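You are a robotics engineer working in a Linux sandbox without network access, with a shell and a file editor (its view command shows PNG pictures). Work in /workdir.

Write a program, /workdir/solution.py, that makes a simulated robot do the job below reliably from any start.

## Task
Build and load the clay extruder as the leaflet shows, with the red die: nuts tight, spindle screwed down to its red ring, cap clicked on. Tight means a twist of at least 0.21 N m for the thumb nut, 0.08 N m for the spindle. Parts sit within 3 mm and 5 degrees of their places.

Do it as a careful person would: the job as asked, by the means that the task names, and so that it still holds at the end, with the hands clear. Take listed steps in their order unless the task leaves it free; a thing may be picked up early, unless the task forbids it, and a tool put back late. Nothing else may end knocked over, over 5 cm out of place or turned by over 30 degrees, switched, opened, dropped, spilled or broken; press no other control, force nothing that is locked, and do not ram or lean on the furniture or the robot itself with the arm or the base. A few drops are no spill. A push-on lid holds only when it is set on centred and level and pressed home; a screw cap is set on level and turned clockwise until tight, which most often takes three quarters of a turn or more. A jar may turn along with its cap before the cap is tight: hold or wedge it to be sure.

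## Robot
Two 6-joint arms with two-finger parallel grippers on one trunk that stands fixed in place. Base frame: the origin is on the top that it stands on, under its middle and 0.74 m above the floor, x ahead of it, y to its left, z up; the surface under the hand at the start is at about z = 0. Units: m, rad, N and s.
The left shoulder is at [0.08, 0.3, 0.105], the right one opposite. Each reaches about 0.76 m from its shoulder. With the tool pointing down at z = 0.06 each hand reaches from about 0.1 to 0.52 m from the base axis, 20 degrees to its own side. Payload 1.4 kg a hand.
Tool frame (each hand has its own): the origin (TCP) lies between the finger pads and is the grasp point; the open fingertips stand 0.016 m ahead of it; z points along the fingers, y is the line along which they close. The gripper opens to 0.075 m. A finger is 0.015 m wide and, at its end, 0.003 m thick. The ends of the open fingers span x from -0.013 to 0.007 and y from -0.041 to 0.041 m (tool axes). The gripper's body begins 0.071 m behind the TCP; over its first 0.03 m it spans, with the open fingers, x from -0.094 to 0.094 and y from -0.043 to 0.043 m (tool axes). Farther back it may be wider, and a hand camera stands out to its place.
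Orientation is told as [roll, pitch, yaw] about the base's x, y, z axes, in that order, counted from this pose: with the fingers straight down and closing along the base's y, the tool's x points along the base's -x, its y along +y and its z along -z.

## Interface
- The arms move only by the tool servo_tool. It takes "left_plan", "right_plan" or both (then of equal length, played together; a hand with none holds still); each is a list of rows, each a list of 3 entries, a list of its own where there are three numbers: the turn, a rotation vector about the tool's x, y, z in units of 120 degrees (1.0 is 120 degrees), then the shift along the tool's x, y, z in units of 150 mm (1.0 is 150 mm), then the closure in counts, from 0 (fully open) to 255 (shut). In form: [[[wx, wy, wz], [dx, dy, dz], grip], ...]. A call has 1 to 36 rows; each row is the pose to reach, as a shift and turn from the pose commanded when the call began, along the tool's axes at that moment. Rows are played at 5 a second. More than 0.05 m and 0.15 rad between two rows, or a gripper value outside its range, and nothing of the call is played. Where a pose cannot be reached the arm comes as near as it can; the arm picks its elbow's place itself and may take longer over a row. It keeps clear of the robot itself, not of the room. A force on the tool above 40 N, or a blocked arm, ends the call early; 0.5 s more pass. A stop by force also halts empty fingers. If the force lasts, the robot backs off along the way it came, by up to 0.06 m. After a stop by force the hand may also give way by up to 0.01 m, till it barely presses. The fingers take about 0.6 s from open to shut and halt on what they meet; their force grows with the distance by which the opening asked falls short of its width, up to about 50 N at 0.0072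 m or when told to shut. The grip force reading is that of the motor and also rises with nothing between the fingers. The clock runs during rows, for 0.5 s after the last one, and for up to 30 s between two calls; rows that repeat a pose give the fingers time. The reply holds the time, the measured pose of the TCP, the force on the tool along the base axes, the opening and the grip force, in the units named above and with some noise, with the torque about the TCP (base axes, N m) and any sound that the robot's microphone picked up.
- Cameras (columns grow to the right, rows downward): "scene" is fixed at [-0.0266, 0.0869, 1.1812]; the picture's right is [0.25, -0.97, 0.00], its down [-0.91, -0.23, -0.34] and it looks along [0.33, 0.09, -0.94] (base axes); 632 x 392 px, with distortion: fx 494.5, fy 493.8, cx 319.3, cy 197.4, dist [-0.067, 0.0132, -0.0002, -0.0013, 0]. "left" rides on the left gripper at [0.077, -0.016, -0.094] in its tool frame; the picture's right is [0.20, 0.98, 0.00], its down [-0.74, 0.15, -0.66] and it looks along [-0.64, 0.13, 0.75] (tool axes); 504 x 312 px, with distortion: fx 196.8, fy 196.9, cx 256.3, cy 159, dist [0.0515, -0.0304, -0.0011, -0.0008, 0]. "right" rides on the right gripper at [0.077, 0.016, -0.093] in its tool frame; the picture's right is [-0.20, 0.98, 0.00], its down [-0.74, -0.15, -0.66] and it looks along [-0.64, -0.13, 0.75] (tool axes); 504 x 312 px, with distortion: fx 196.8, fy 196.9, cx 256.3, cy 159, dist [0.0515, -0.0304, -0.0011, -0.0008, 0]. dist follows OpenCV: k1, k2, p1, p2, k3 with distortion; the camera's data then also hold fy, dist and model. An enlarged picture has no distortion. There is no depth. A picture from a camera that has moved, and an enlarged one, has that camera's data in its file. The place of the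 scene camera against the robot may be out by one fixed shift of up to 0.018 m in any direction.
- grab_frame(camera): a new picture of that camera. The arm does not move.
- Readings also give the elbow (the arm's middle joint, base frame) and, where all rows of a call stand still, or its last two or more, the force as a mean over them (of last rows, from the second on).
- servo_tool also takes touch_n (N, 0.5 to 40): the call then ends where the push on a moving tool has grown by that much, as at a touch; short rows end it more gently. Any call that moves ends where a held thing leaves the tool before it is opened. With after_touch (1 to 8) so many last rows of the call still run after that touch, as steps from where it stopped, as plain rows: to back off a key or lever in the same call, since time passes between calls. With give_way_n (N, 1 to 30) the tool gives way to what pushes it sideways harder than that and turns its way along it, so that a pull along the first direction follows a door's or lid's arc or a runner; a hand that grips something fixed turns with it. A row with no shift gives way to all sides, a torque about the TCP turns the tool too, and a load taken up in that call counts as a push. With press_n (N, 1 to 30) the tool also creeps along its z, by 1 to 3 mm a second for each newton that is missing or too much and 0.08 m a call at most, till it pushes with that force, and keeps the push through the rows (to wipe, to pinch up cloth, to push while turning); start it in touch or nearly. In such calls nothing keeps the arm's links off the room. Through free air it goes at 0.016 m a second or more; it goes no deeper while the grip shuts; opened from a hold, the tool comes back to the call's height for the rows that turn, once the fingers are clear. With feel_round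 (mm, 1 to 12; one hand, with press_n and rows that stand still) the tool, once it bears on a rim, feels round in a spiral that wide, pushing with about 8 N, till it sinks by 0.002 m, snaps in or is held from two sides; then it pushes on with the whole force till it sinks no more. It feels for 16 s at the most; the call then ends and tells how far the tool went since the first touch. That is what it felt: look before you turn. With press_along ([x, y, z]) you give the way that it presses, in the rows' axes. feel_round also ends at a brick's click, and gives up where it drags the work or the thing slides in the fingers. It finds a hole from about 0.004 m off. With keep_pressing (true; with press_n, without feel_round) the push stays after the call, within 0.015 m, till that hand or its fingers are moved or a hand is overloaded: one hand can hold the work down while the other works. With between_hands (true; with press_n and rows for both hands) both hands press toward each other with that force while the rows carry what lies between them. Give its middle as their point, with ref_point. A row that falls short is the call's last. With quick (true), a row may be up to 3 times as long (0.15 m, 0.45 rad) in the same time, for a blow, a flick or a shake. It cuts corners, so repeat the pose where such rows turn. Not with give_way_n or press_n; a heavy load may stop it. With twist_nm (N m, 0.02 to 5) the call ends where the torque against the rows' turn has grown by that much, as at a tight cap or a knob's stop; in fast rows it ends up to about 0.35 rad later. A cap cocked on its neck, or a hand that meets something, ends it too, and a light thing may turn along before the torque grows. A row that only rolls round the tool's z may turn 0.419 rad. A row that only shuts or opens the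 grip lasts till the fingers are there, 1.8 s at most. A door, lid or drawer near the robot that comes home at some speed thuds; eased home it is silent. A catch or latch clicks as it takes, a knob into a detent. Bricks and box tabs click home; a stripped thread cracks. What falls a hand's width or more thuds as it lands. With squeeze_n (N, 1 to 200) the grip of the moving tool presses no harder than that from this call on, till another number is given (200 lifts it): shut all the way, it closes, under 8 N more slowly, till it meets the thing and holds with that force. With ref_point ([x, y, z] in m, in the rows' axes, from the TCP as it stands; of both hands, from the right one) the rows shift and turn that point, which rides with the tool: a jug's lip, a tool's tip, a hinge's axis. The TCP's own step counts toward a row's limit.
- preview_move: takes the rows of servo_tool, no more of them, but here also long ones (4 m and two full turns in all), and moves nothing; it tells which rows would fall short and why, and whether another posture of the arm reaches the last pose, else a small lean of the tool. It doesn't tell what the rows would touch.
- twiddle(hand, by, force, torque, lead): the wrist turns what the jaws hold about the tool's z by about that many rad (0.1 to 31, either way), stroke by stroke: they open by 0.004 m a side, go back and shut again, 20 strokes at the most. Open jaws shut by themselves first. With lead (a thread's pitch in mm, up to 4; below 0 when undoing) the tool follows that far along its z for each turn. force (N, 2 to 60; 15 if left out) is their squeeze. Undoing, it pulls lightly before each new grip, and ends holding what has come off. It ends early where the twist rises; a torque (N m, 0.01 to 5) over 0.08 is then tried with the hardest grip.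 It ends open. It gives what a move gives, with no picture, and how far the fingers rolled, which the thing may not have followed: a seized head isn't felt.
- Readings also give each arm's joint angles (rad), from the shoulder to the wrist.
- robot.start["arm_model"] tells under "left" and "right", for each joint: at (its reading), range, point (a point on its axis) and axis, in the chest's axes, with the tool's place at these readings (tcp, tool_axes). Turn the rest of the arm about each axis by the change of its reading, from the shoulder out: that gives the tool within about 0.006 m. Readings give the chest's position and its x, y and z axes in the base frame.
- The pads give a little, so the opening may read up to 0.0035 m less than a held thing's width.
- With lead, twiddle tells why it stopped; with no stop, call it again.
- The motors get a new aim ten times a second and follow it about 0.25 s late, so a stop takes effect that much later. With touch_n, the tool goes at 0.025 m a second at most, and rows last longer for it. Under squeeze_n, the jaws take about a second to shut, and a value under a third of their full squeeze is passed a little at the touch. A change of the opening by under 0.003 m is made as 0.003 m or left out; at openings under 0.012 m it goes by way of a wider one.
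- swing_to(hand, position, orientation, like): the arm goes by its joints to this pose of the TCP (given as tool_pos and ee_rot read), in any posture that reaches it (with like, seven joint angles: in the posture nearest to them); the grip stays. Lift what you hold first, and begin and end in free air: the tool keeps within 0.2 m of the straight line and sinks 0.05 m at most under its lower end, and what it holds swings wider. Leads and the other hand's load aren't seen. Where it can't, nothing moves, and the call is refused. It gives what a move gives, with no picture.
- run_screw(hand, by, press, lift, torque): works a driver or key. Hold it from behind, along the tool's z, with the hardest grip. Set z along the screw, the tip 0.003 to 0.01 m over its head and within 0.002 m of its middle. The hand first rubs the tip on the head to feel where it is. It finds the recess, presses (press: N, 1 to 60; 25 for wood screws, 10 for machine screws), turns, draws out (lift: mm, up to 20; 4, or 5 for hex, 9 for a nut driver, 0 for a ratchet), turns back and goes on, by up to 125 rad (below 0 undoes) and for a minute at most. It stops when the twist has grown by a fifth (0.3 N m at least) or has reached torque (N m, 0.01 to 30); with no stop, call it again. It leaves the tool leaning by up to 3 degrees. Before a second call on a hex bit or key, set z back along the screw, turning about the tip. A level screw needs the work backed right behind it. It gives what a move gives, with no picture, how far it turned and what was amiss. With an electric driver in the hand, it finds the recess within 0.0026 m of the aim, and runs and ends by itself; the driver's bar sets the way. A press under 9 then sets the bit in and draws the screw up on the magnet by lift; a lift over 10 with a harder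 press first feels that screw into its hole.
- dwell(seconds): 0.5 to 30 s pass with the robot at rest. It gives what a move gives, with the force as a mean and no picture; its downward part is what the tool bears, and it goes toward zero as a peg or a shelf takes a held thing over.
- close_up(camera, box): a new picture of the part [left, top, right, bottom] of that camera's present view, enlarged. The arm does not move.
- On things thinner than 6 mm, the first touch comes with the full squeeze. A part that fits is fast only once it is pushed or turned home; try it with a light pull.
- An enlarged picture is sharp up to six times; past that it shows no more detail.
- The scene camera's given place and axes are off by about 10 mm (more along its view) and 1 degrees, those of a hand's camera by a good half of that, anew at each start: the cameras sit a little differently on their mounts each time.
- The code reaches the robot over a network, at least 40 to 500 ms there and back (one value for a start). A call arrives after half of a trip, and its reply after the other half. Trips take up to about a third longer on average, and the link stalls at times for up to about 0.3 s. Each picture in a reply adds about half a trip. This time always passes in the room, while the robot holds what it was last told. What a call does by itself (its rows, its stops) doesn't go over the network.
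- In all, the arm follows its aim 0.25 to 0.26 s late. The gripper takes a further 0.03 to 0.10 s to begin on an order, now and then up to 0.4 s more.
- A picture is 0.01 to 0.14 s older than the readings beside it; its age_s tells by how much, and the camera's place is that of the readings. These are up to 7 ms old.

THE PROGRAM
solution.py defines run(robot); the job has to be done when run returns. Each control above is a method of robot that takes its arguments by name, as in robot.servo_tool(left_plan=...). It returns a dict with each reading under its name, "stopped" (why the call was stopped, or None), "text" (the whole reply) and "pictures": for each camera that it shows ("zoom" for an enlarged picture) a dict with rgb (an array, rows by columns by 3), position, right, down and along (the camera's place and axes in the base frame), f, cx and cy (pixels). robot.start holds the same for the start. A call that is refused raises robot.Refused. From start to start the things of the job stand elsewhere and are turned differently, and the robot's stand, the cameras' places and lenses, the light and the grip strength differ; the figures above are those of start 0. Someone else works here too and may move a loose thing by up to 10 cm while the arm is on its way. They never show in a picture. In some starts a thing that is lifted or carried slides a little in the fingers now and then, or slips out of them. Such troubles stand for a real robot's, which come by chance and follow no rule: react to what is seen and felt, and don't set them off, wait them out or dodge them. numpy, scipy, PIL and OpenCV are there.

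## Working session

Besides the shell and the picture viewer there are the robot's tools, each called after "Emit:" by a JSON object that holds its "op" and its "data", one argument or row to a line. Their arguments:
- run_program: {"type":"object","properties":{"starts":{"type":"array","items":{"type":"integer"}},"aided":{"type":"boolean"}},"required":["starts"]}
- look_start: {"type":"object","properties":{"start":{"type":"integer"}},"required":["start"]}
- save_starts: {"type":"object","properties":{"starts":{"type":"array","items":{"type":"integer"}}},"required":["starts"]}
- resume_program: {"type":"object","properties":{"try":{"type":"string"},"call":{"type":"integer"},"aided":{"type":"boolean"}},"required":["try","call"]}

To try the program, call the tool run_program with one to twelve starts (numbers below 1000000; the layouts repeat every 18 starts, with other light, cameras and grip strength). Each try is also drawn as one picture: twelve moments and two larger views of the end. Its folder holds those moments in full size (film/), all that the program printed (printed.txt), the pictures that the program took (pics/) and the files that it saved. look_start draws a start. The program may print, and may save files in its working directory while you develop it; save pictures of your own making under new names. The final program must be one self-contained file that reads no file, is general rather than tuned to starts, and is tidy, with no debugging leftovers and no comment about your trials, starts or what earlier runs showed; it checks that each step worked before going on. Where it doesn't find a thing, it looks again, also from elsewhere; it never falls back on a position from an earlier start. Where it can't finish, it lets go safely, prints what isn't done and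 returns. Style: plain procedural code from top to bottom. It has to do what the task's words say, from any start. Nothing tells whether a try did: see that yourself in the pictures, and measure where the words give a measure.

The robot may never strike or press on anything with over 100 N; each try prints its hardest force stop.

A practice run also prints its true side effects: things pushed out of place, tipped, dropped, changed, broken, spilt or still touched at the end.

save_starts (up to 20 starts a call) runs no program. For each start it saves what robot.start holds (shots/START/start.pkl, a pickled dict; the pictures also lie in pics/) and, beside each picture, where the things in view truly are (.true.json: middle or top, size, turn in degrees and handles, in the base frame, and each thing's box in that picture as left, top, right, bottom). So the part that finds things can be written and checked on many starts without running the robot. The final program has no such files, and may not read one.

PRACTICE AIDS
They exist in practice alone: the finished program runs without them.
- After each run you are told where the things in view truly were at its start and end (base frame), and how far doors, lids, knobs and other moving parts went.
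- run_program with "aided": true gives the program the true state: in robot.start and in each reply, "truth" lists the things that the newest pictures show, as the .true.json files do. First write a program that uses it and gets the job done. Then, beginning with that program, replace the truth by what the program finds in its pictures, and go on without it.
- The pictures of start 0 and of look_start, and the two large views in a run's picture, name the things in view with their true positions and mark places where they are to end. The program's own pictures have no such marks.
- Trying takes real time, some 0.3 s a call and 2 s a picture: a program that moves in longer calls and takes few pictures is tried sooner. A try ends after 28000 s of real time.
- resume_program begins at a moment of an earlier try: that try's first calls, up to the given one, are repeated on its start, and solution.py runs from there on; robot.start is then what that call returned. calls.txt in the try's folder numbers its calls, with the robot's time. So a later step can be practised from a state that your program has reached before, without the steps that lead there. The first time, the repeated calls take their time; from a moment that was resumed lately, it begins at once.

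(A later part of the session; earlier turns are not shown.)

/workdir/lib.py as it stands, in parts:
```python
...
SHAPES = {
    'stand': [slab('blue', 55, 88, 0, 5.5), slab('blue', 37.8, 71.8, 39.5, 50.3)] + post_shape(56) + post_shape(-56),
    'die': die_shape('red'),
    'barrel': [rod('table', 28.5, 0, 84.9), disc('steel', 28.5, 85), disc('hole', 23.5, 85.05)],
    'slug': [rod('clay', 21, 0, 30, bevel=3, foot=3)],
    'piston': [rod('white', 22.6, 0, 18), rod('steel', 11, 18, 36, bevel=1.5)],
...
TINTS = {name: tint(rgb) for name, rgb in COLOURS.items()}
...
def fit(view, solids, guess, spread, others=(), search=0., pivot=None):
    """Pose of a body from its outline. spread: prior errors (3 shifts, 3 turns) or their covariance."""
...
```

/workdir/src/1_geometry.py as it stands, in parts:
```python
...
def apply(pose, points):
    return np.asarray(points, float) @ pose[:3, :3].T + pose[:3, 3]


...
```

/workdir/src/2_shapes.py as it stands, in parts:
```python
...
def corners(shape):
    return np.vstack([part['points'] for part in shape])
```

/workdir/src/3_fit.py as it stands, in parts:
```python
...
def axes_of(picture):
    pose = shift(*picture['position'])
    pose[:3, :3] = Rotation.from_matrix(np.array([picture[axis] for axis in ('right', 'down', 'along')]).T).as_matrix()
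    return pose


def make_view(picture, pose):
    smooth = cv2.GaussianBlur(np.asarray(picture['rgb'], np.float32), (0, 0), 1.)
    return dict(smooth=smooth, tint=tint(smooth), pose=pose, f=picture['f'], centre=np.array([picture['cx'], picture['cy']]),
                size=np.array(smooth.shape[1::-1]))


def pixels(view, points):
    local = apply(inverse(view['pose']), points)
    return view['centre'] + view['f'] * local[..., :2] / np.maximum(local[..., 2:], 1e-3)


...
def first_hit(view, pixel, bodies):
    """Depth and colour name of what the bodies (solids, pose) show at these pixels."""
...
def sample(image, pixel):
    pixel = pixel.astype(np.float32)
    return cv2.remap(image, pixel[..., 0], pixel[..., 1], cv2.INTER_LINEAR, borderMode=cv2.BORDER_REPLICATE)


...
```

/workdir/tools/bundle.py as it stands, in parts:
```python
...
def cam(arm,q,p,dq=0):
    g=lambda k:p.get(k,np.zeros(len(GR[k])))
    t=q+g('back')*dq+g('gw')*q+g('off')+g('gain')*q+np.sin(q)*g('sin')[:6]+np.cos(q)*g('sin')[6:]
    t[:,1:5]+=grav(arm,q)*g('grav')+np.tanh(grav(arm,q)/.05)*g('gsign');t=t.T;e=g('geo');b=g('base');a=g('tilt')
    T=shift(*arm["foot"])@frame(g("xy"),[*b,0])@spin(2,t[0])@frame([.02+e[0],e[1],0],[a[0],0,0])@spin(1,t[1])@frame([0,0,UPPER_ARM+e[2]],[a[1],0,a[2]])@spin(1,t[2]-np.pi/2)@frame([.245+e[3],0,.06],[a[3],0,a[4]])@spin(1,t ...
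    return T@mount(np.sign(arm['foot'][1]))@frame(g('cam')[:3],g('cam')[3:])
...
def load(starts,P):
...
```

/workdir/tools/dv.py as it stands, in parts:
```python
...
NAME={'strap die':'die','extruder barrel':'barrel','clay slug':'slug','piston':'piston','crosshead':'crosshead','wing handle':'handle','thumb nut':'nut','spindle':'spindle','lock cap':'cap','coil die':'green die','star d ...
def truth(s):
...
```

View /tmp/m.png

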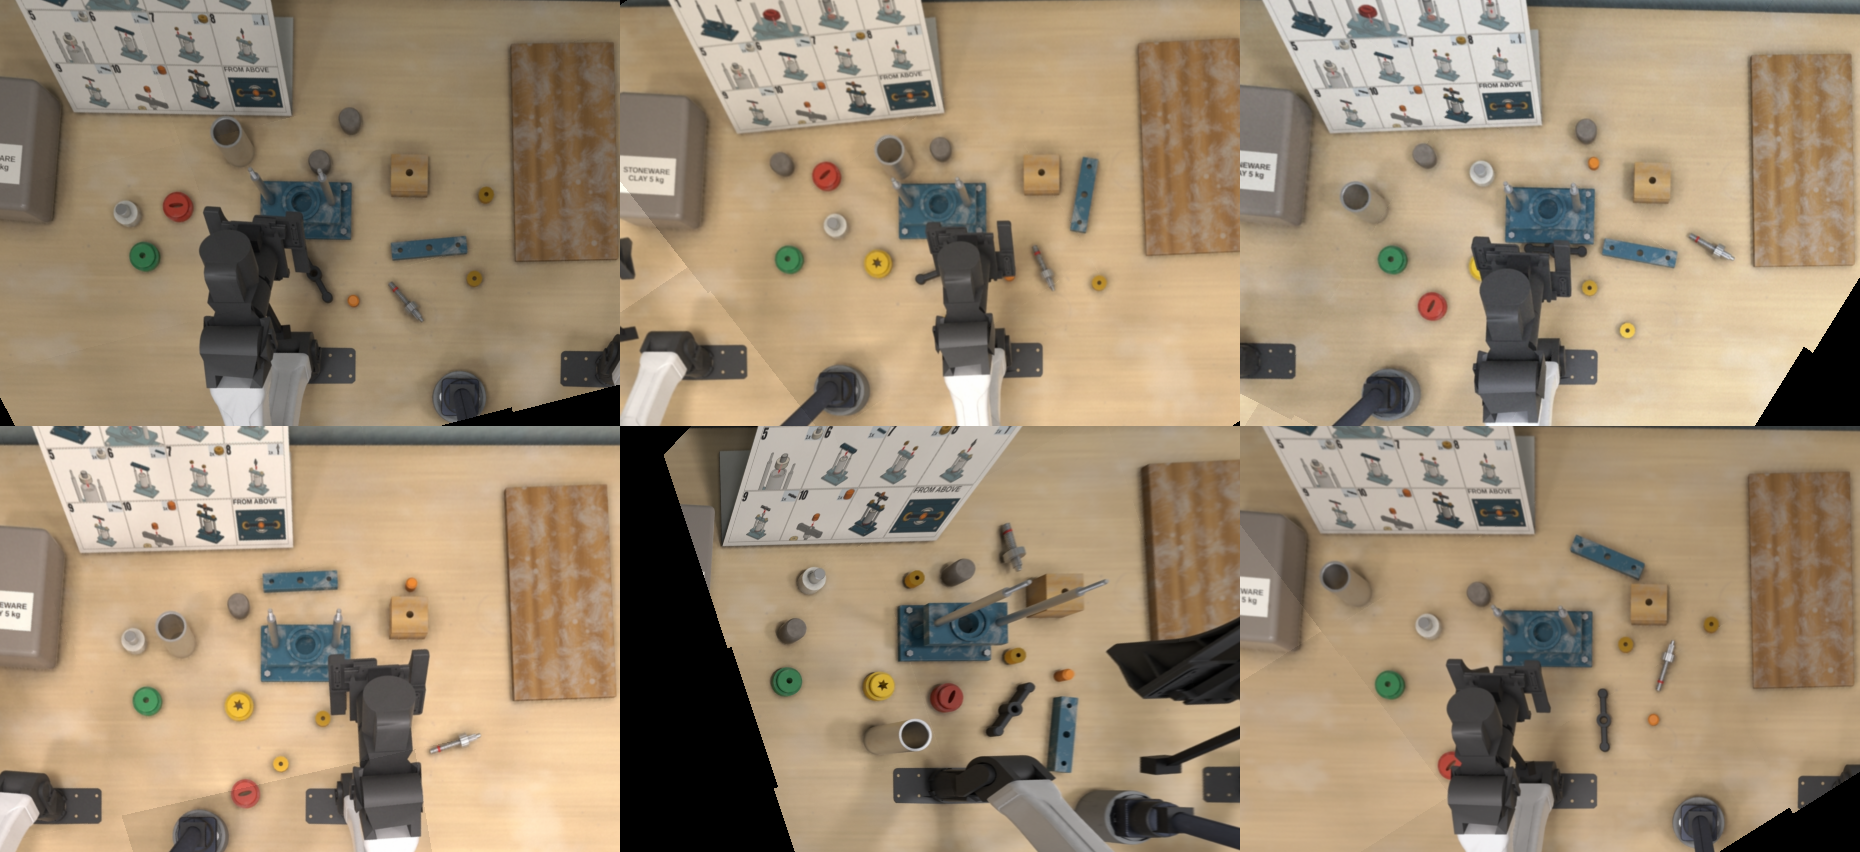

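```bash
cd /workdir; cat > /tmp/d2.py <<'E'
import sys;sys.path.insert(0,'/workdir/tools')
from dv import *
R={}
def collect(v,k,T,cam):
    S=SHAPES[k];f=fit(v,S,T,[.01,.01,.003,.01,.01,.05],search=.02)
    if f['score']<.45 or f['count']<15: return
    u=pixels(v,apply(f['pose'],corners(S)));lo,hi=u.min(0),u.max(0);w=(hi-lo).max()*.4
    g=np.random.uniform(lo-w,hi+w,(3000,2));g=g[((g>1)&(g<v['size']-2)).all(1)]
    c=[first_hit(v,g+d,[(S,f['pose'])])[1] for d in([0,0],[1.2,1.2],[-1.2,-1.2],[1.2,-1.2],[-1.2,1.2])];ok=np.all([x==c[0] for x in c],0)
    t=sample(v['tint'],g[None])[0];ref=np.median(t[c[0]=='table'],0)
    for n in set(c[0])-{'table'}:
        m=ok&(c[0]==n)
        if m.sum()>8: R.setdefault((k,n,cam),[]).append(np.median(t[m],0)-ref)
for s in(0,1,3,4,5,7,8,11,14):
    V=[make_view(p,axes_of(p)) for p in map(loadpic,sorted(glob.glob(f'runs/015_start{s}/pics/*zoom.png')))]
    T=truth(s);best=lambda P:min(V,key=lambda v:abs((pixels(v,P[:3,3])-v['size']/2)/v['size']).max())
    v=best(T[0][1]);f=fit(v,SHAPES['stand'],T[0][1],[.02,.02,.02,.01,.01,.02],search=.06);fix=f['pose']@inverse(T[0][1])
    for k,P in T:
        if k in SHAPES: collect(best(fix@P),k,fix@P,'scene')
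import bundle
O,P,_=pickle.load(open('old/B2.pkl','rb'));_,P=pickle.load(open('old/V.pkl','rb'))
for s in P:
    L=pickle.load(open(f'runs/014_start{s}/log.pkl','rb'));arm=dict(foot=np.array([.06,.3*np.sign(L['S'][1]),.105]))
    for t,q,r,z in L['log']:
        if isinstance(t,dict) and t['name'] in NAME:
            k=NAME[t['name']];T=min([p for n,p in truth(s) if n==k],key=lambda p:norm(p[:2,3]-t['centre'][:2]))
            collect(make_view(z,bundle.cam(arm,q[None].copy(),P[s])[0]),k,T,'hand')
for key in sorted(R):
    a=np.array(R[key]);print(key,len(a),'med',np.median(a,0),'lo',np.percentile(a,5,0),'hi',np.percentile(a,95,0),'model',TINTS[key[1]]-TINTS['table'])
E
python3 /tmp/d2.py
```

```text
Traceback (most recent call last):
  File "/tmp/d2.py", line 26, in <module>
    k=NAME[t['name']];T=min([p for n,p in truth(s) if n==k],key=lambda p:norm(p[:2,3]-t['centre'][:2]))
                        ~~~^^^^^^^^^^^^^^^^^^^^^^^^^^^^^^^^^^^^^^^^^^^^^^^^^^^^^^^^^^^^^^^^^^^^^^^^^^^^
ValueError: min() iterable argument is empty
```

```bash
cd /workdir && ls -la . src tools
```

```text
.:
total 96
drwxr-xr-x 10 agent agent  4096 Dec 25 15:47 .
drwxr-xr-x 22 root  root   4096 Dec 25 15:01 ..
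drwxr-xr-x  2 agent agent  4096 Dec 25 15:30 __pycache__
-rw-r--r--  1 agent agent   850 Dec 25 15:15 dbg.py
-rw-r--r--  1 agent agent  1944 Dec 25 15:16 geo.py
-rw-r--r--  1 agent agent 13463 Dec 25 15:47 lib.py
-rw-r--r--  1 agent agent  5291 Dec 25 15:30 mot.py
drwxr-xr-x  2 agent agent  4096 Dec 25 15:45 old
-rw-r--r--  1 agent agent  3016 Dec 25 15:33 parts.py
drwxr-xr-x  2 agent agent  4096 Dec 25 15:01 pics
drwxr-xr-x 32 agent agent  4096 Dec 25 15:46 runs
drwxr-xr-x 20 agent agent  4096 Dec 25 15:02 shots
-rw-r--r--  1 agent agent  1276 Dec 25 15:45 solution.py
drwxr-xr-x  2 agent agent  4096 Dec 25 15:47 src
drwxr-xr-x  3 agent agent  4096 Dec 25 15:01 start0
drwxr-xr-x  2 agent agent  4096 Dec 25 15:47 tools
-rw-r--r--  1 agent agent  9882 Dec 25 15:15 vis.py

src:
total 24
drwxr-xr-x  2 agent agent 4096 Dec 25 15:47 .
drwxr-xr-x 10 agent agent 4096 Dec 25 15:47 ..
-rw-r--r--  1 agent agent 1752 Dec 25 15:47 1_geometry.py
-rw-r--r--  1 agent agent 3578 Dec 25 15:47 2_shapes.py
-rw-r--r--  1 agent agent 8129 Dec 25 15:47 3_fit.py

tools:
total 28
drwxr-xr-x  2 agent agent 4096 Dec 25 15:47 .
drwxr-xr-x 10 agent agent 4096 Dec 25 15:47 ..
-rw-r--r--  1 agent agent  391 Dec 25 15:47 build.py
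-rw-r--r--  1 agent agent 5906 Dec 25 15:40 bundle.py
-rw-r--r--  1 agent agent 1862 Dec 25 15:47 dv.py
-rw-r--r--  1 agent agent  671 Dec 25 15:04 mont.py
```

```bash
cd /workdir && cat src/1_geometry.py src/2_shapes.py src/3_fit.py
```

```text
"""Builds and loads the clay extruder.

The scene camera finds the parts and the hand camera calibrates the working arm on the stand. Each part is then
measured by its outline, picked, measured again in the hand, set in its place by sight and touch, and checked.
Poses are 4 x 4 matrices in metres; the shapes of things are given in millimetres.
"""
import cv2
import numpy as np
from numpy.linalg import inv as inverse, norm
from scipy.optimize import least_squares
from scipy.spatial import ConvexHull
from scipy.spatial.transform import Rotation


# ---------------------------------------------------------------- poses

def shift(x=0., y=0., z=0.):
    pose = np.eye(4)
    pose[:3, 3] = x, y, z
    return pose


def spin(axis, angle):
    """Turns about the x, y or z axis (0, 1, 2) for one angle or an array of them."""
    pose = np.zeros(np.shape(angle) + (4, 4)) + np.eye(4)
    i, j = (axis + 1) % 3, (axis + 2) % 3
    pose[..., i, i] = pose[..., j, j] = np.cos(angle)
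    pose[..., j, i] = np.sin(angle)
    pose[..., i, j] = -np.sin(angle)
    return pose


def frame(position=(0, 0, 0), turn=(0, 0, 0)):
    pose = shift(*position)
    pose[:3, :3] = Rotation.from_rotvec(turn).as_matrix()
    return pose


def rotvec(pose):
    return Rotation.from_matrix(pose[..., :3, :3]).as_rotvec()


def apply(pose, points):
    return np.asarray(points, float) @ pose[:3, :3].T + pose[:3, 3]


def nudged(pose, change, pivot):
    """The pose shifted by change[:3] and turned by change[3:] about the pivot."""
    return frame(pivot + change[:3], change[3:]) @ shift(*-pivot) @ pose


def heading(pose):
    return np.arctan2(pose[1, 0], pose[0, 0])


def wrapped(angle, period=2 * np.pi):
    return (angle + period / 2) % period - period / 2
# ---------------------------------------------------------------- shapes

COLOURS = dict(table=(190, 165, 125), red=(182, 74, 58), steel=(150, 146, 140), mirror=(140, 126, 106),
               clay=(125, 116, 104), white=(200, 193, 175), blue=(60, 90, 101), black=(60, 60, 58),
               brass=(150, 112, 33), orange=(215, 125, 55), hole=(70, 60, 48), finger=(50, 48, 45),
               green=(55, 140, 80), yellow=(215, 180, 50), wood=(175, 135, 85))


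def solid(colour, points, radius=0.):
    """A convex solid. For clearances it counts as its bounding box with corners of that radius."""
    points = np.array(points, float) / 1000
    hull, low, high = ConvexHull(points), points.min(0), points.max(0)
    return dict(colour=colour, points=points[hull.vertices], planes=np.unique(hull.equations.round(6), axis=0),
                middle=(low + high) / 2, half=(high - low) / 2, radius=radius / 1000)


def lathe(colour, profile, x=0, y=0, sides=36, phase=0):
    """Solid of revolution from (radius, height) pairs."""
    angles = np.arange(sides) * 2 * np.pi / sides + phase
    return solid(colour, [(x + r * np.cos(a), y + r * np.sin(a), z) for r, z in profile for a in angles], max(profile)[0])


def rod(colour, radius, low, high, x=0, y=0, bevel=0, foot=0):
    return lathe(colour, [(radius - foot, low), (radius, low + foot), (radius, high - bevel), (radius - bevel, high)], x, y)


def disc(colour, radius, height, x=0, y=0, sides=36, phase=0):
    return lathe(colour, [(radius, height - .1), (radius, height + .05)], x, y, sides, phase)


def slab(colour, half_x, half_y, low, high, bevel=0):
    return solid(colour, [(i * (half_x - cut), j * (half_y - cut), z) for i in (-1, 1) for j in (-1, 1)
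                          for cut, z in ((0, low), (0, high - bevel), (bevel, high))])


def die_shape(colour):
    return [rod(colour, 28, 0, 10, bevel=1), rod(colour, 22.5, 10, 16, bevel=1.5)]


def post_shape(y):
    return [rod('blue', 11, 5.5, 39.5, 0, y), rod('mirror', 7.5, 50.3, 166.3, 0, y), disc('steel', 7.5, 166.3, 0, y),
            rod('steel', 4, 166.3, 196.3, 0, y, bevel=1.3)] + [disc('steel', 6.6, 11.7, x, y * 1.332, 6, np.pi / 6) for x in (-42, 42)]


POST = .056
SHAPES = {
    'stand': [slab('blue', 55, 88, 0, 5.5), slab('blue', 37.8, 71.8, 39.5, 50.3)] + post_shape(56) + post_shape(-56),
    'die': die_shape('red'),
    'barrel': [rod('table', 28.5, 0, 84.9), disc('steel', 28.5, 85), disc('hole', 23.5, 85.05)],
    'slug': [rod('clay', 21, 0, 30, bevel=3, foot=3)],
    'piston': [rod('white', 22.6, 0, 18), rod('steel', 11, 18, 36, bevel=1.5)],
    'crosshead': [slab('blue', 73, 16, 0, 14, bevel=1)],
    'nut': [rod('brass', 14.65, 5, 16), rod('brass', 9, 0, 5)],
    'spindle': [rod('steel', 6, 18, 58), rod('steel', 6, 0, 14, foot=1.5), rod('red', 6.1, 14, 18), rod('steel', 14, 58, 72),
                rod('steel', 6, 72, 91), rod('steel', 4, 91, 101, bevel=1)],
    'handle': [rod('black', 14, 0, 18), slab('black', 52, 5.8, 2.3, 16)] + [rod('black', 9.9, 0, 18, x, 0, 2, 2) for x in (-52, 52)],
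    'cap': [rod('orange', 11, 0, 17, bevel=2.5)],
    'green die': die_shape('green'),
    'yellow die': die_shape('yellow'),
    'block': [slab('wood', 35, 35, 0, 34), disc('hole', 6.5, 34)],
    'bag': [slab('clay', 70, 120, 0, 85, bevel=10)]}
LYING = {'spindle': shift(z=.0125) @ spin(1, np.radians(82)) @ shift(z=-.0505)}
SYMMETRY = {'stand': np.pi, 'crosshead': np.pi, 'handle': np.pi, 'spindle': 2 * np.pi, 'block': np.pi / 2, 'bag': np.pi}


def corners(shape):
    return np.vstack([part['points'] for part in shape])
# ---------------------------------------------------------------- fitting outlines to pictures

def tint(rgb):
    """Two chroma channels and a weak lightness channel; their differences do not depend on the light."""
    return np.log(np.asarray(rgb, np.float32) + 10) @ np.array([[1, 0, .1], [-1, -1, .1], [0, 1, .1]], np.float32)


TINTS = {name: tint(rgb) for name, rgb in COLOURS.items()}


def axes_of(picture):
    pose = shift(*picture['position'])
    pose[:3, :3] = Rotation.from_matrix(np.array([picture[axis] for axis in ('right', 'down', 'along')]).T).as_matrix()
    return pose


def make_view(picture, pose):
    smooth = cv2.GaussianBlur(np.asarray(picture['rgb'], np.float32), (0, 0), 1.)
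    return dict(smooth=smooth, tint=tint(smooth), pose=pose, f=picture['f'], centre=np.array([picture['cx'], picture['cy']]),
                size=np.array(smooth.shape[1::-1]))


def pixels(view, points):
    local = apply(inverse(view['pose']), points)
    return view['centre'] + view['f'] * local[..., :2] / np.maximum(local[..., 2:], 1e-3)


def rays(view, pixel):
    flat = (np.asarray(pixel, float) - view['centre']) / view['f']
    return np.concatenate([flat, np.ones_like(flat[..., :1])], -1) @ view['pose'][:3, :3].T


def first_hit(view, pixel, bodies):
    """Depth and colour name of what the bodies (solids, pose) show at these pixels."""
    depth = np.full(len(pixel), np.inf)
    colour = np.full(len(pixel), 'table', dtype=object)
    way = rays(view, pixel)
    for solids, pose in bodies:
        eye, local = apply(inverse(pose), view['pose'][:3, 3]), way @ pose[:3, :3]
        for part in solids:
            slope = local @ part['planes'][:, :3].T
            reach = -(part['planes'] @ np.append(eye, 1)) / np.where(slope == 0, 1e-12, slope)
            enter = np.where(slope < 0, reach, 0).max(1)
            hit = (enter < np.where(slope >= 0, reach, np.inf).min(1)) & (enter < depth)
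            depth[hit], colour[hit] = enter[hit], part['colour']
    return depth, colour


def outline(view, solids, pose, others, spacing=4):
    """Visible outline points of a body, their normals in the picture and the step of tint across them."""
    points, normals, own = [], [], []
    for part in solids:
        if apply(inverse(view['pose']) @ pose, part['points'])[:, 2].min() < .01:
            continue
        flat = pixels(view, apply(pose, part['points']))
        loop = cv2.convexHull(flat.astype(np.float32), returnPoints=False)[:, 0]
        sides = flat[np.roll(loop, -1)] - flat[loop]
        ends = np.cumsum(norm(sides, axis=1))
        at = np.arange(spacing / 2, ends[-1], spacing)
        i = np.searchsorted(ends, at)
        length = norm(sides[i], axis=1)
        share = ((ends[i] - at) / length)[:, None]
        points.append(share * part['points'][loop[i]] + (1 - share) * part['points'][np.roll(loop, -1)[i]])
        normals.append(sides[i][:, ::-1] * [1, -1] / length[:, None])
        own += [part['colour']] * len(i)
    if not own:
        return np.zeros((0, 3)), np.zeros((0, 2)), np.zeros((0, 3))
    points, normals, own = np.vstack(points), np.vstack(normals), np.array(own, dtype=object)
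    flat = pixels(view, apply(pose, points))
    keep = ((flat > 6) & (flat < view['size'] - 7)).all(1)
    points, normals, own, flat = points[keep], normals[keep], own[keep], flat[keep]
    bodies = [(solids, pose)] + list(others)
    depth, inner = first_hit(view, flat - .3 * normals, bodies)
    _, outer = first_hit(view, flat + .3 * normals, bodies)
    _, deeper = first_hit(view, flat - 3 * normals, bodies)
    _, farther = first_hit(view, flat + 3 * normals, bodies)
    step = np.array([TINTS[a] - TINTS[b] for a, b in zip(inner, outer)]).reshape(-1, 3)
    keep = (inner == own) & (inner == deeper) & (outer == farther) & (norm(step, axis=1) > .13)
    keep &= depth > apply(inverse(view['pose']) @ pose, points)[:, 2] - .006
    return points[keep], normals[keep], step[keep]


def sample(image, pixel):
    pixel = pixel.astype(np.float32)
    return cv2.remap(image, pixel[..., 0], pixel[..., 1], cv2.INTER_LINEAR, borderMode=cv2.BORDER_REPLICATE)


def likeness(seen, step):
    """How well the seen steps of tint match the expected ones, 0 to 1."""
    size = norm(step, axis=-1)
    along = (seen * step).sum(-1) / size
    across = np.sqrt(np.maximum((seen ** 2).sum(-1) - along ** 2, 0))
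    return np.clip((along - .6 * across) / (.6 * size), 0, 1)


def best_shift(view, flat, normals, step, reach):
    """The shift in the picture that lays an outline best on the edges there."""
    pick = slice(None, None, max(1, len(flat) // 120))
    flat, normals, step = flat[pick], normals[pick], step[pick]
    axis = np.linspace(-reach, reach, 2 * int(min(reach / 2, 25)) + 1)
    shifts = np.stack(np.meshgrid(axis, axis), -1).reshape(-1, 1, 2)
    gap = max(3, 1.2 * (axis[1] - axis[0]))
    seen = sample(view['tint'], flat - gap * normals + shifts) - sample(view['tint'], flat + gap * normals + shifts)
    score = likeness(seen, step).mean(1) - .03 * (shifts[:, 0] ** 2).sum(1) / reach ** 2
    return shifts[score.argmax(), 0], score.max()


def edges_near(view, flat, normals, step, reach):
    """Offsets along the normals to the edges within reach, and their likeness to the expected edge."""
    offsets = np.arange(-reach - 4, reach + 5)
    line = flat[:, None] + offsets[:, None] * normals[:, None]
    colours, tints = sample(view['smooth'], line), sample(view['tint'], line)
    slope = norm(colours[:, 2:] - colours[:, :-2], axis=-1)
    before, here, after = slope[:, 2:-4], slope[:, 3:-3], slope[:, 4:-2]
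    peak = (here > before) & (here >= after) & (here > 3)
    fine = .5 * (before - after) / np.minimum(before - 2 * here + after, -1e-6)
    seen = (tints[:, :-8] + tints[:, 2:-6] - tints[:, 6:-2] - tints[:, 8:]) / 2
    return offsets[4:-4] + np.clip(fine, -.5, .5), likeness(seen, step[:, None]) * peak


def fit(view, solids, guess, spread, others=(), search=0., pivot=None):
    """Pose of a body from its outline. spread: prior errors (3 shifts, 3 turns) or their covariance."""
    pivot = apply(guess, corners(solids).mean(0)) if pivot is None else pivot
    prior = inverse(np.diag(np.square(spread)) if np.ndim(spread) == 1 else spread)
    change, found = np.zeros(6), dict(pose=guess, score=0., count=0, weight=prior)
    distance = apply(inverse(view['pose']), pivot)[2]
    stages = [(14, (8, 6, 4, 3)), (6, (3, 2, 1.5)), (4, (1.5, 1.2, 1.2))]
    for stage, (reach, widths) in enumerate(stages):
        pose = nudged(guess, change, pivot)
        points, normals, step = outline(view, solids, pose, others)
        if len(points) < 12:
            return found
        flat = pixels(view, apply(pose, points))
        if stage == 0 and search:
            flat = flat + best_shift(view, flat, normals, step, max(6, search * view['f'] / abs(distance)))[0]
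        offsets, match = edges_near(view, flat, normals, step, reach)
        rows = np.arange(len(points))
        now = np.zeros(len(points))
        for width in widths:
            vote = match * np.exp(-.5 * ((offsets - now[:, None]) / width) ** 2)
            best = vote.argmax(1)
            weight = vote[rows, best] * (match[rows, best] > .15) / (2.5 * width ** 2)
            for _ in range(2):
                moved = [pixels(view, apply(nudged(guess, change + d, pivot), points)) for d in np.eye(7, 6, -1) * 1e-5]
                along = ((np.array(moved) - flat) * normals).sum(-1)
                slope = (along[1:] - along[0]).T / 1e-5
                total = slope.T @ (weight[:, None] * slope) + prior
                update = np.linalg.solve(total, slope.T @ (weight * (offsets[rows, best] - along[0])) - prior @ change)
                change = change + update
                now = along[0] + slope @ update
    miss = offsets[rows, best] - now
    good = (match[rows, best] > .25) & (abs(miss) < 1.5)
    return dict(pose=nudged(guess, change, pivot), score=good.mean(), count=good.sum(), weight=total, change=change,
                points=points, normals=normals, good=good, seen=flat + offsets[rows, best][:, None] * normals, miss=miss)
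```

```bash
cd /workdir && cat mot.py tools/dv.py tools/build.py; cat solution.py | tail -80
```

```text
from vis import *

# ---------------------------------------------------------------- kinematics

LOW = np.array([-2.5, -1.536, .035, -1.536, -1.536, -2.059])
HIGH = np.array([2.5, 2.059, 3.054, 1.536, 1.536, 2.059])
STICTION = np.array([6, 15, 15, 18, 15, 13]) / 1000
DROOP = np.array([-1, -3, 0, -1, 0, 0]) / 1000
DOWNWARD = np.diag([-1., 1, -1, 1])
UPPER_ARM, FOREARM, WRIST, HAND = .264, (.245, 0, .06), .074, (-.044, 0, -.1663)


def spin(axis, angle):
    """Turns about the x, y or z axis (0, 1, 2) for one angle or an array of them."""
    pose = np.zeros(np.shape(angle) + (4, 4)) + np.eye(4)
    i, j = (axis + 1) % 3, (axis + 2) % 3
    pose[..., i, i] = pose[..., j, j] = np.cos(angle)
    pose[..., j, i] = np.sin(angle)
    pose[..., i, j] = -np.sin(angle)
    return pose


def shift(x=0., y=0., z=0.):
    pose = np.eye(4)
    pose[:3, 3] = x, y, z
    return pose


def links(arm, joints):
    """Frames of the upper arm, the forearm, the wrist and the tool."""
    q = np.moveaxis(np.asarray(joints), -1, 0)
    upper = shift(*arm['foot']) @ spin(2, q[0]) @ shift(.02) @ spin(1, q[1])
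    fore = upper @ shift(z=UPPER_ARM) @ spin(1, q[2] - np.pi / 2)
    wrist = fore @ shift(*FOREARM) @ spin(1, q[3] - np.pi / 2)
    return upper, fore, wrist, wrist @ shift(z=-WRIST) @ spin(0, q[4]) @ spin(2, q[5]) @ shift(*HAND) @ DOWNWARD


def tool_at(arm, joints):
    return links(arm, joints)[3]


def joints_for(arm, tool):
    """Joint angles for one tool pose or an array of them; NaN where the arm is too short."""
    hand = tool @ DOWNWARD @ inverse(shift(*HAND))
    x, y, z = np.moveaxis(hand[..., :3, 3] - arm['foot'], -1, 0)
    yaw = np.arctan2(y, x)
    local = spin(2, -yaw) @ hand
    pitch = np.arctan2(local[..., 0, 2], local[..., 2, 2])
    out, up = np.hypot(x, y) - .02 + WRIST * np.sin(pitch), z + WRIST * np.cos(pitch)
    fore = norm(FOREARM)
    cosine = (out ** 2 + up ** 2 - UPPER_ARM ** 2 - fore ** 2) / (2 * UPPER_ARM * fore)
    bend = np.arccos(np.where(abs(cosine) < .985, cosine, np.nan))
    shoulder = np.arctan2(out, up) - np.arctan2(fore * np.sin(bend), UPPER_ARM + fore * cosine)
    elbow = bend + np.arctan2(FOREARM[2], FOREARM[0])
    return np.stack([yaw, shoulder, elbow, pitch + np.pi - shoulder - elbow, -np.arcsin(np.clip(local[..., 1, 2], -1, 1)),
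                     np.arctan2(local[..., 1, 0], local[..., 1, 1])], -1)


def leeway(joints):
    """Distance to the nearest joint limit, negative where the joints cannot be reached."""
    return np.nan_to_num(np.minimum(joints - LOW, HIGH - joints).min(-1), nan=-1.)


def reading(arm, name):
    return np.array(arm['reply'][arm['hand'] + '_' + name])


def motors(arm):
    q, side = reading(arm, 'joint angles'), np.sign(arm['foot'][1])
    return np.array([-side * q[0], q[1], q[3], q[4], side * (q[5] - np.pi / 2), side * q[6]])


def new_arm(robot, hand):
    return dict(robot=robot, hand=hand, foot=np.array([.06, .3 if hand == 'left' else -.3, .105]), reply=robot.start, grip=0)


def anchor(arm):
    """Makes the commanded pose known by commanding the place where the arm stands."""
    arm['aim'] = np.clip(motors(arm), LOW + .01, HIGH - .01)
    tool = tool_at(arm, arm['aim'])
    angles = Rotation.from_matrix((tool @ DOWNWARD)[:3, :3]).as_euler('xyz')
    arm['reply'] = arm['robot'].swing_to(hand=arm['hand'], position=tool[:3, 3].tolist(), orientation=angles.tolist())


def divide(arm, start, goal, step=.04, turn=.13):
    """Evenly spaced joint rows from start to goal that keep within the limits of a row."""
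    ends = tool_at(arm, np.linspace(start, goal, 21))
    moves = inverse(ends[:-1]) @ ends[1:]
    count = 20 * max(norm(moves[:, :3, 3], axis=1).max() / step, Rotation.from_matrix(moves[:, :3, :3]).magnitude().max() / turn)
    return list(np.linspace(start, goal, int(count) + 2)[1:])


def play(arm, aims, grip=None, **options):
    """Plays rows of motor angles. Returns why the arm stopped early, or None."""
    arm['grip'] = arm['grip'] if grip is None else int(np.clip(round(grip), 0, 255))
    aims = [row for a, b in zip([arm['aim']] + list(aims), aims) for row in divide(arm, a, b, .048, .145)]
    for first in range(0, len(aims), 36):
        moves = inverse(tool_at(arm, arm['aim'])) @ tool_at(arm, aims[first:first + 36])
        rows = [[(rotvec(m) / np.radians(120)).tolist(), (m[:3, 3] / .15).tolist(), arm['grip']] for m in moves]
        arm['reply'] = arm['robot'].servo_tool(**{arm['hand'] + '_plan': rows}, **options)
        arm['aim'] = aims[first:first + 36][-1]
        stopped = arm['reply']['stopped'] or ('out of reach' if 'out of reach' in arm['reply']['text'] else None)
        if stopped:
            anchor(arm)
            return stopped
    return None


def follow(arm, path, **options):
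    """Moves the motors along a path, leading each joint by its stiction so that it arrives."""
    path = np.array([motors(arm)] + list(path))
    steps = np.diff(path, axis=0)
    ahead = np.where(abs(steps[-1]) > .002 / len(steps), np.sign(steps[-1]), 0) * (abs(path[-1] - path[0]) > .002)
    leads = np.where(abs(steps) > .002, np.sign(steps), ahead) * 1.1 * STICTION
    aims = list(path[1:] + leads)
    return play(arm, list(np.clip(np.array(aims + [aims[-1], path[-1]]) + DROOP, LOW + .002, HIGH - .002)), **options)
import sys,json,glob,pickle,time;sys.path.insert(0,'/workdir')
from lib import *
np.set_printoptions(precision=2,suppress=True,linewidth=190)
def draw(view,fits,scale=2,text=''):
    im=cv2.resize(view['smooth'].astype(np.uint8),None,fx=scale,fy=scale,interpolation=cv2.INTER_CUBIC)
    for f in fits:
        if 'points' not in f: continue
        for p,g in zip(pixels(view,apply(f['pose'],f['points'])),f['good']):
            cv2.circle(im,tuple(int(round((x+.5)*scale-.5)) for x in p),1,(0,255,0) if g else (255,0,255),-1)
    cv2.putText(im,text+' '+' '.join('%.2f/%d'%(f['score'],f['count']) for f in fits),(4,16),cv2.FONT_HERSHEY_SIMPLEX,.5,(255,255,0),1)
    return im
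def sheet(ims,cols=3,out='/tmp/m.png'):
    h=max(i.shape[0] for i in ims);w=max(i.shape[1] for i in ims)
    W=np.zeros((h*((len(ims)+cols-1)//cols),w*min(cols,len(ims)),3),np.uint8)
    for k,i in enumerate(ims): W[h*(k//cols):,w*(k%cols):][:i.shape[0],:i.shape[1]]=i
    cv2.imwrite(out,W[:,:,::-1])
def loadpic(f):
    p=json.load(open(f[:-4]+'.json'));p['rgb']=cv2.imread(f)[:,:,::-1];return p
NAME={'strap die':'die','extruder barrel':'barrel','clay slug':'slug','piston':'piston','crosshead':'crosshead','wing handle':'handle','thumb nut':'nut','spindle':'spindle','lock cap':'cap','coil die':'green die','star die':'yellow die','spindle block':'block','bagged clay':'bag'}
def truth(s):
    T={}
    for f in glob.glob(f'/workdir/shots/{s%18}/pics/*.true.json'):
        for t in json.load(open(f))['things']: T[(t['name'],tuple(t['centre']))]=t
    T=list(T.values());y=[t for t in T if t['name']=='spindle block'][0]['centre'][1]+.2
    out=[('stand',shift(.36,y))]
    for t in T:
        k=NAME.get(t['name'],t['name']);a=np.radians(t['yaw'])+(np.pi/2 if k=='spindle' else 0)
        out.append((k,shift(*t['centre'][:2])@spin(2,a)@LYING.get(k,np.eye(4))))
    return out
"""python3 tools/build.py [devfile ...] -> solution.py (and lib.py without the dev part)"""
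import sys,glob
parts=[open(f).read().strip('\n') for f in sorted(glob.glob('/workdir/src/[0-9]*.py'))]
text='\n\n\n'.join(parts)+'\n'
open('/workdir/lib.py','w').write(text)
if sys.argv[1:]!=['lib']: open('/workdir/solution.py','w').write(text+''.join('\n\n'+open(f).read() for f in sys.argv[1:]))
import sys,pickle;sys.path.insert(0,'/workdir')
from mot import *
def rise(arm,height):
    T=tool_at(arm,motors(arm));yaw=motors(arm)[0];path=[]
    for z in np.linspace(T[2,3],height,6)[1:]:
        tilts=spin(2,yaw)@spin(1,-np.arange(0,1.2,.02))@spin(2,-yaw)
        Q=joints_for(arm,shift(T[0,3],T[1,3],z)@tilts@frame((0,0,0),T[:3,:3]))
        path.append(Q[np.argmax(leeway(Q)>.06)])
    return follow(arm,path)
def run(robot):
    arms={h:new_arm(robot,h) for h in('left','right')}
    for a in arms.values():
        anchor(a);r=rise(a,.3)
        q=motors(a);r=r or follow(a,divide(a,q,np.array([0,-.9,1.9,1.1,0,0])))
        if r: print(r)
    tiles=[robot.close_up(camera='scene',box=[i*202,j*125,i*202+228,j*125+142])['pictures']['zoom'] for i in range(3) for j in range(3)]
    r=robot.grab_frame(camera='scene');c=r['pictures']['scene'];th=r['truth'];Z=[]
    for t in th:
        b=t['box'];m=[(b[0]+b[2])/2,(b[1]+b[3])/2];w=max(53,(b[2]-b[0])*.65,(b[3]-b[1])*1.05)
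        box=np.clip([m[0]-w,m[1]-w*.62,m[0]+w,m[1]+w*.62],0,[632,392]*2).astype(int).tolist()
        if min(box[2]-box[0],box[3]-box[1])>10: Z.append((t,robot.close_up(camera='scene',box=box)['pictures']['zoom']))
    pickle.dump(dict(tiles=tiles,full=c,truth=th,zooms=Z),open('log.pkl','wb'))
```

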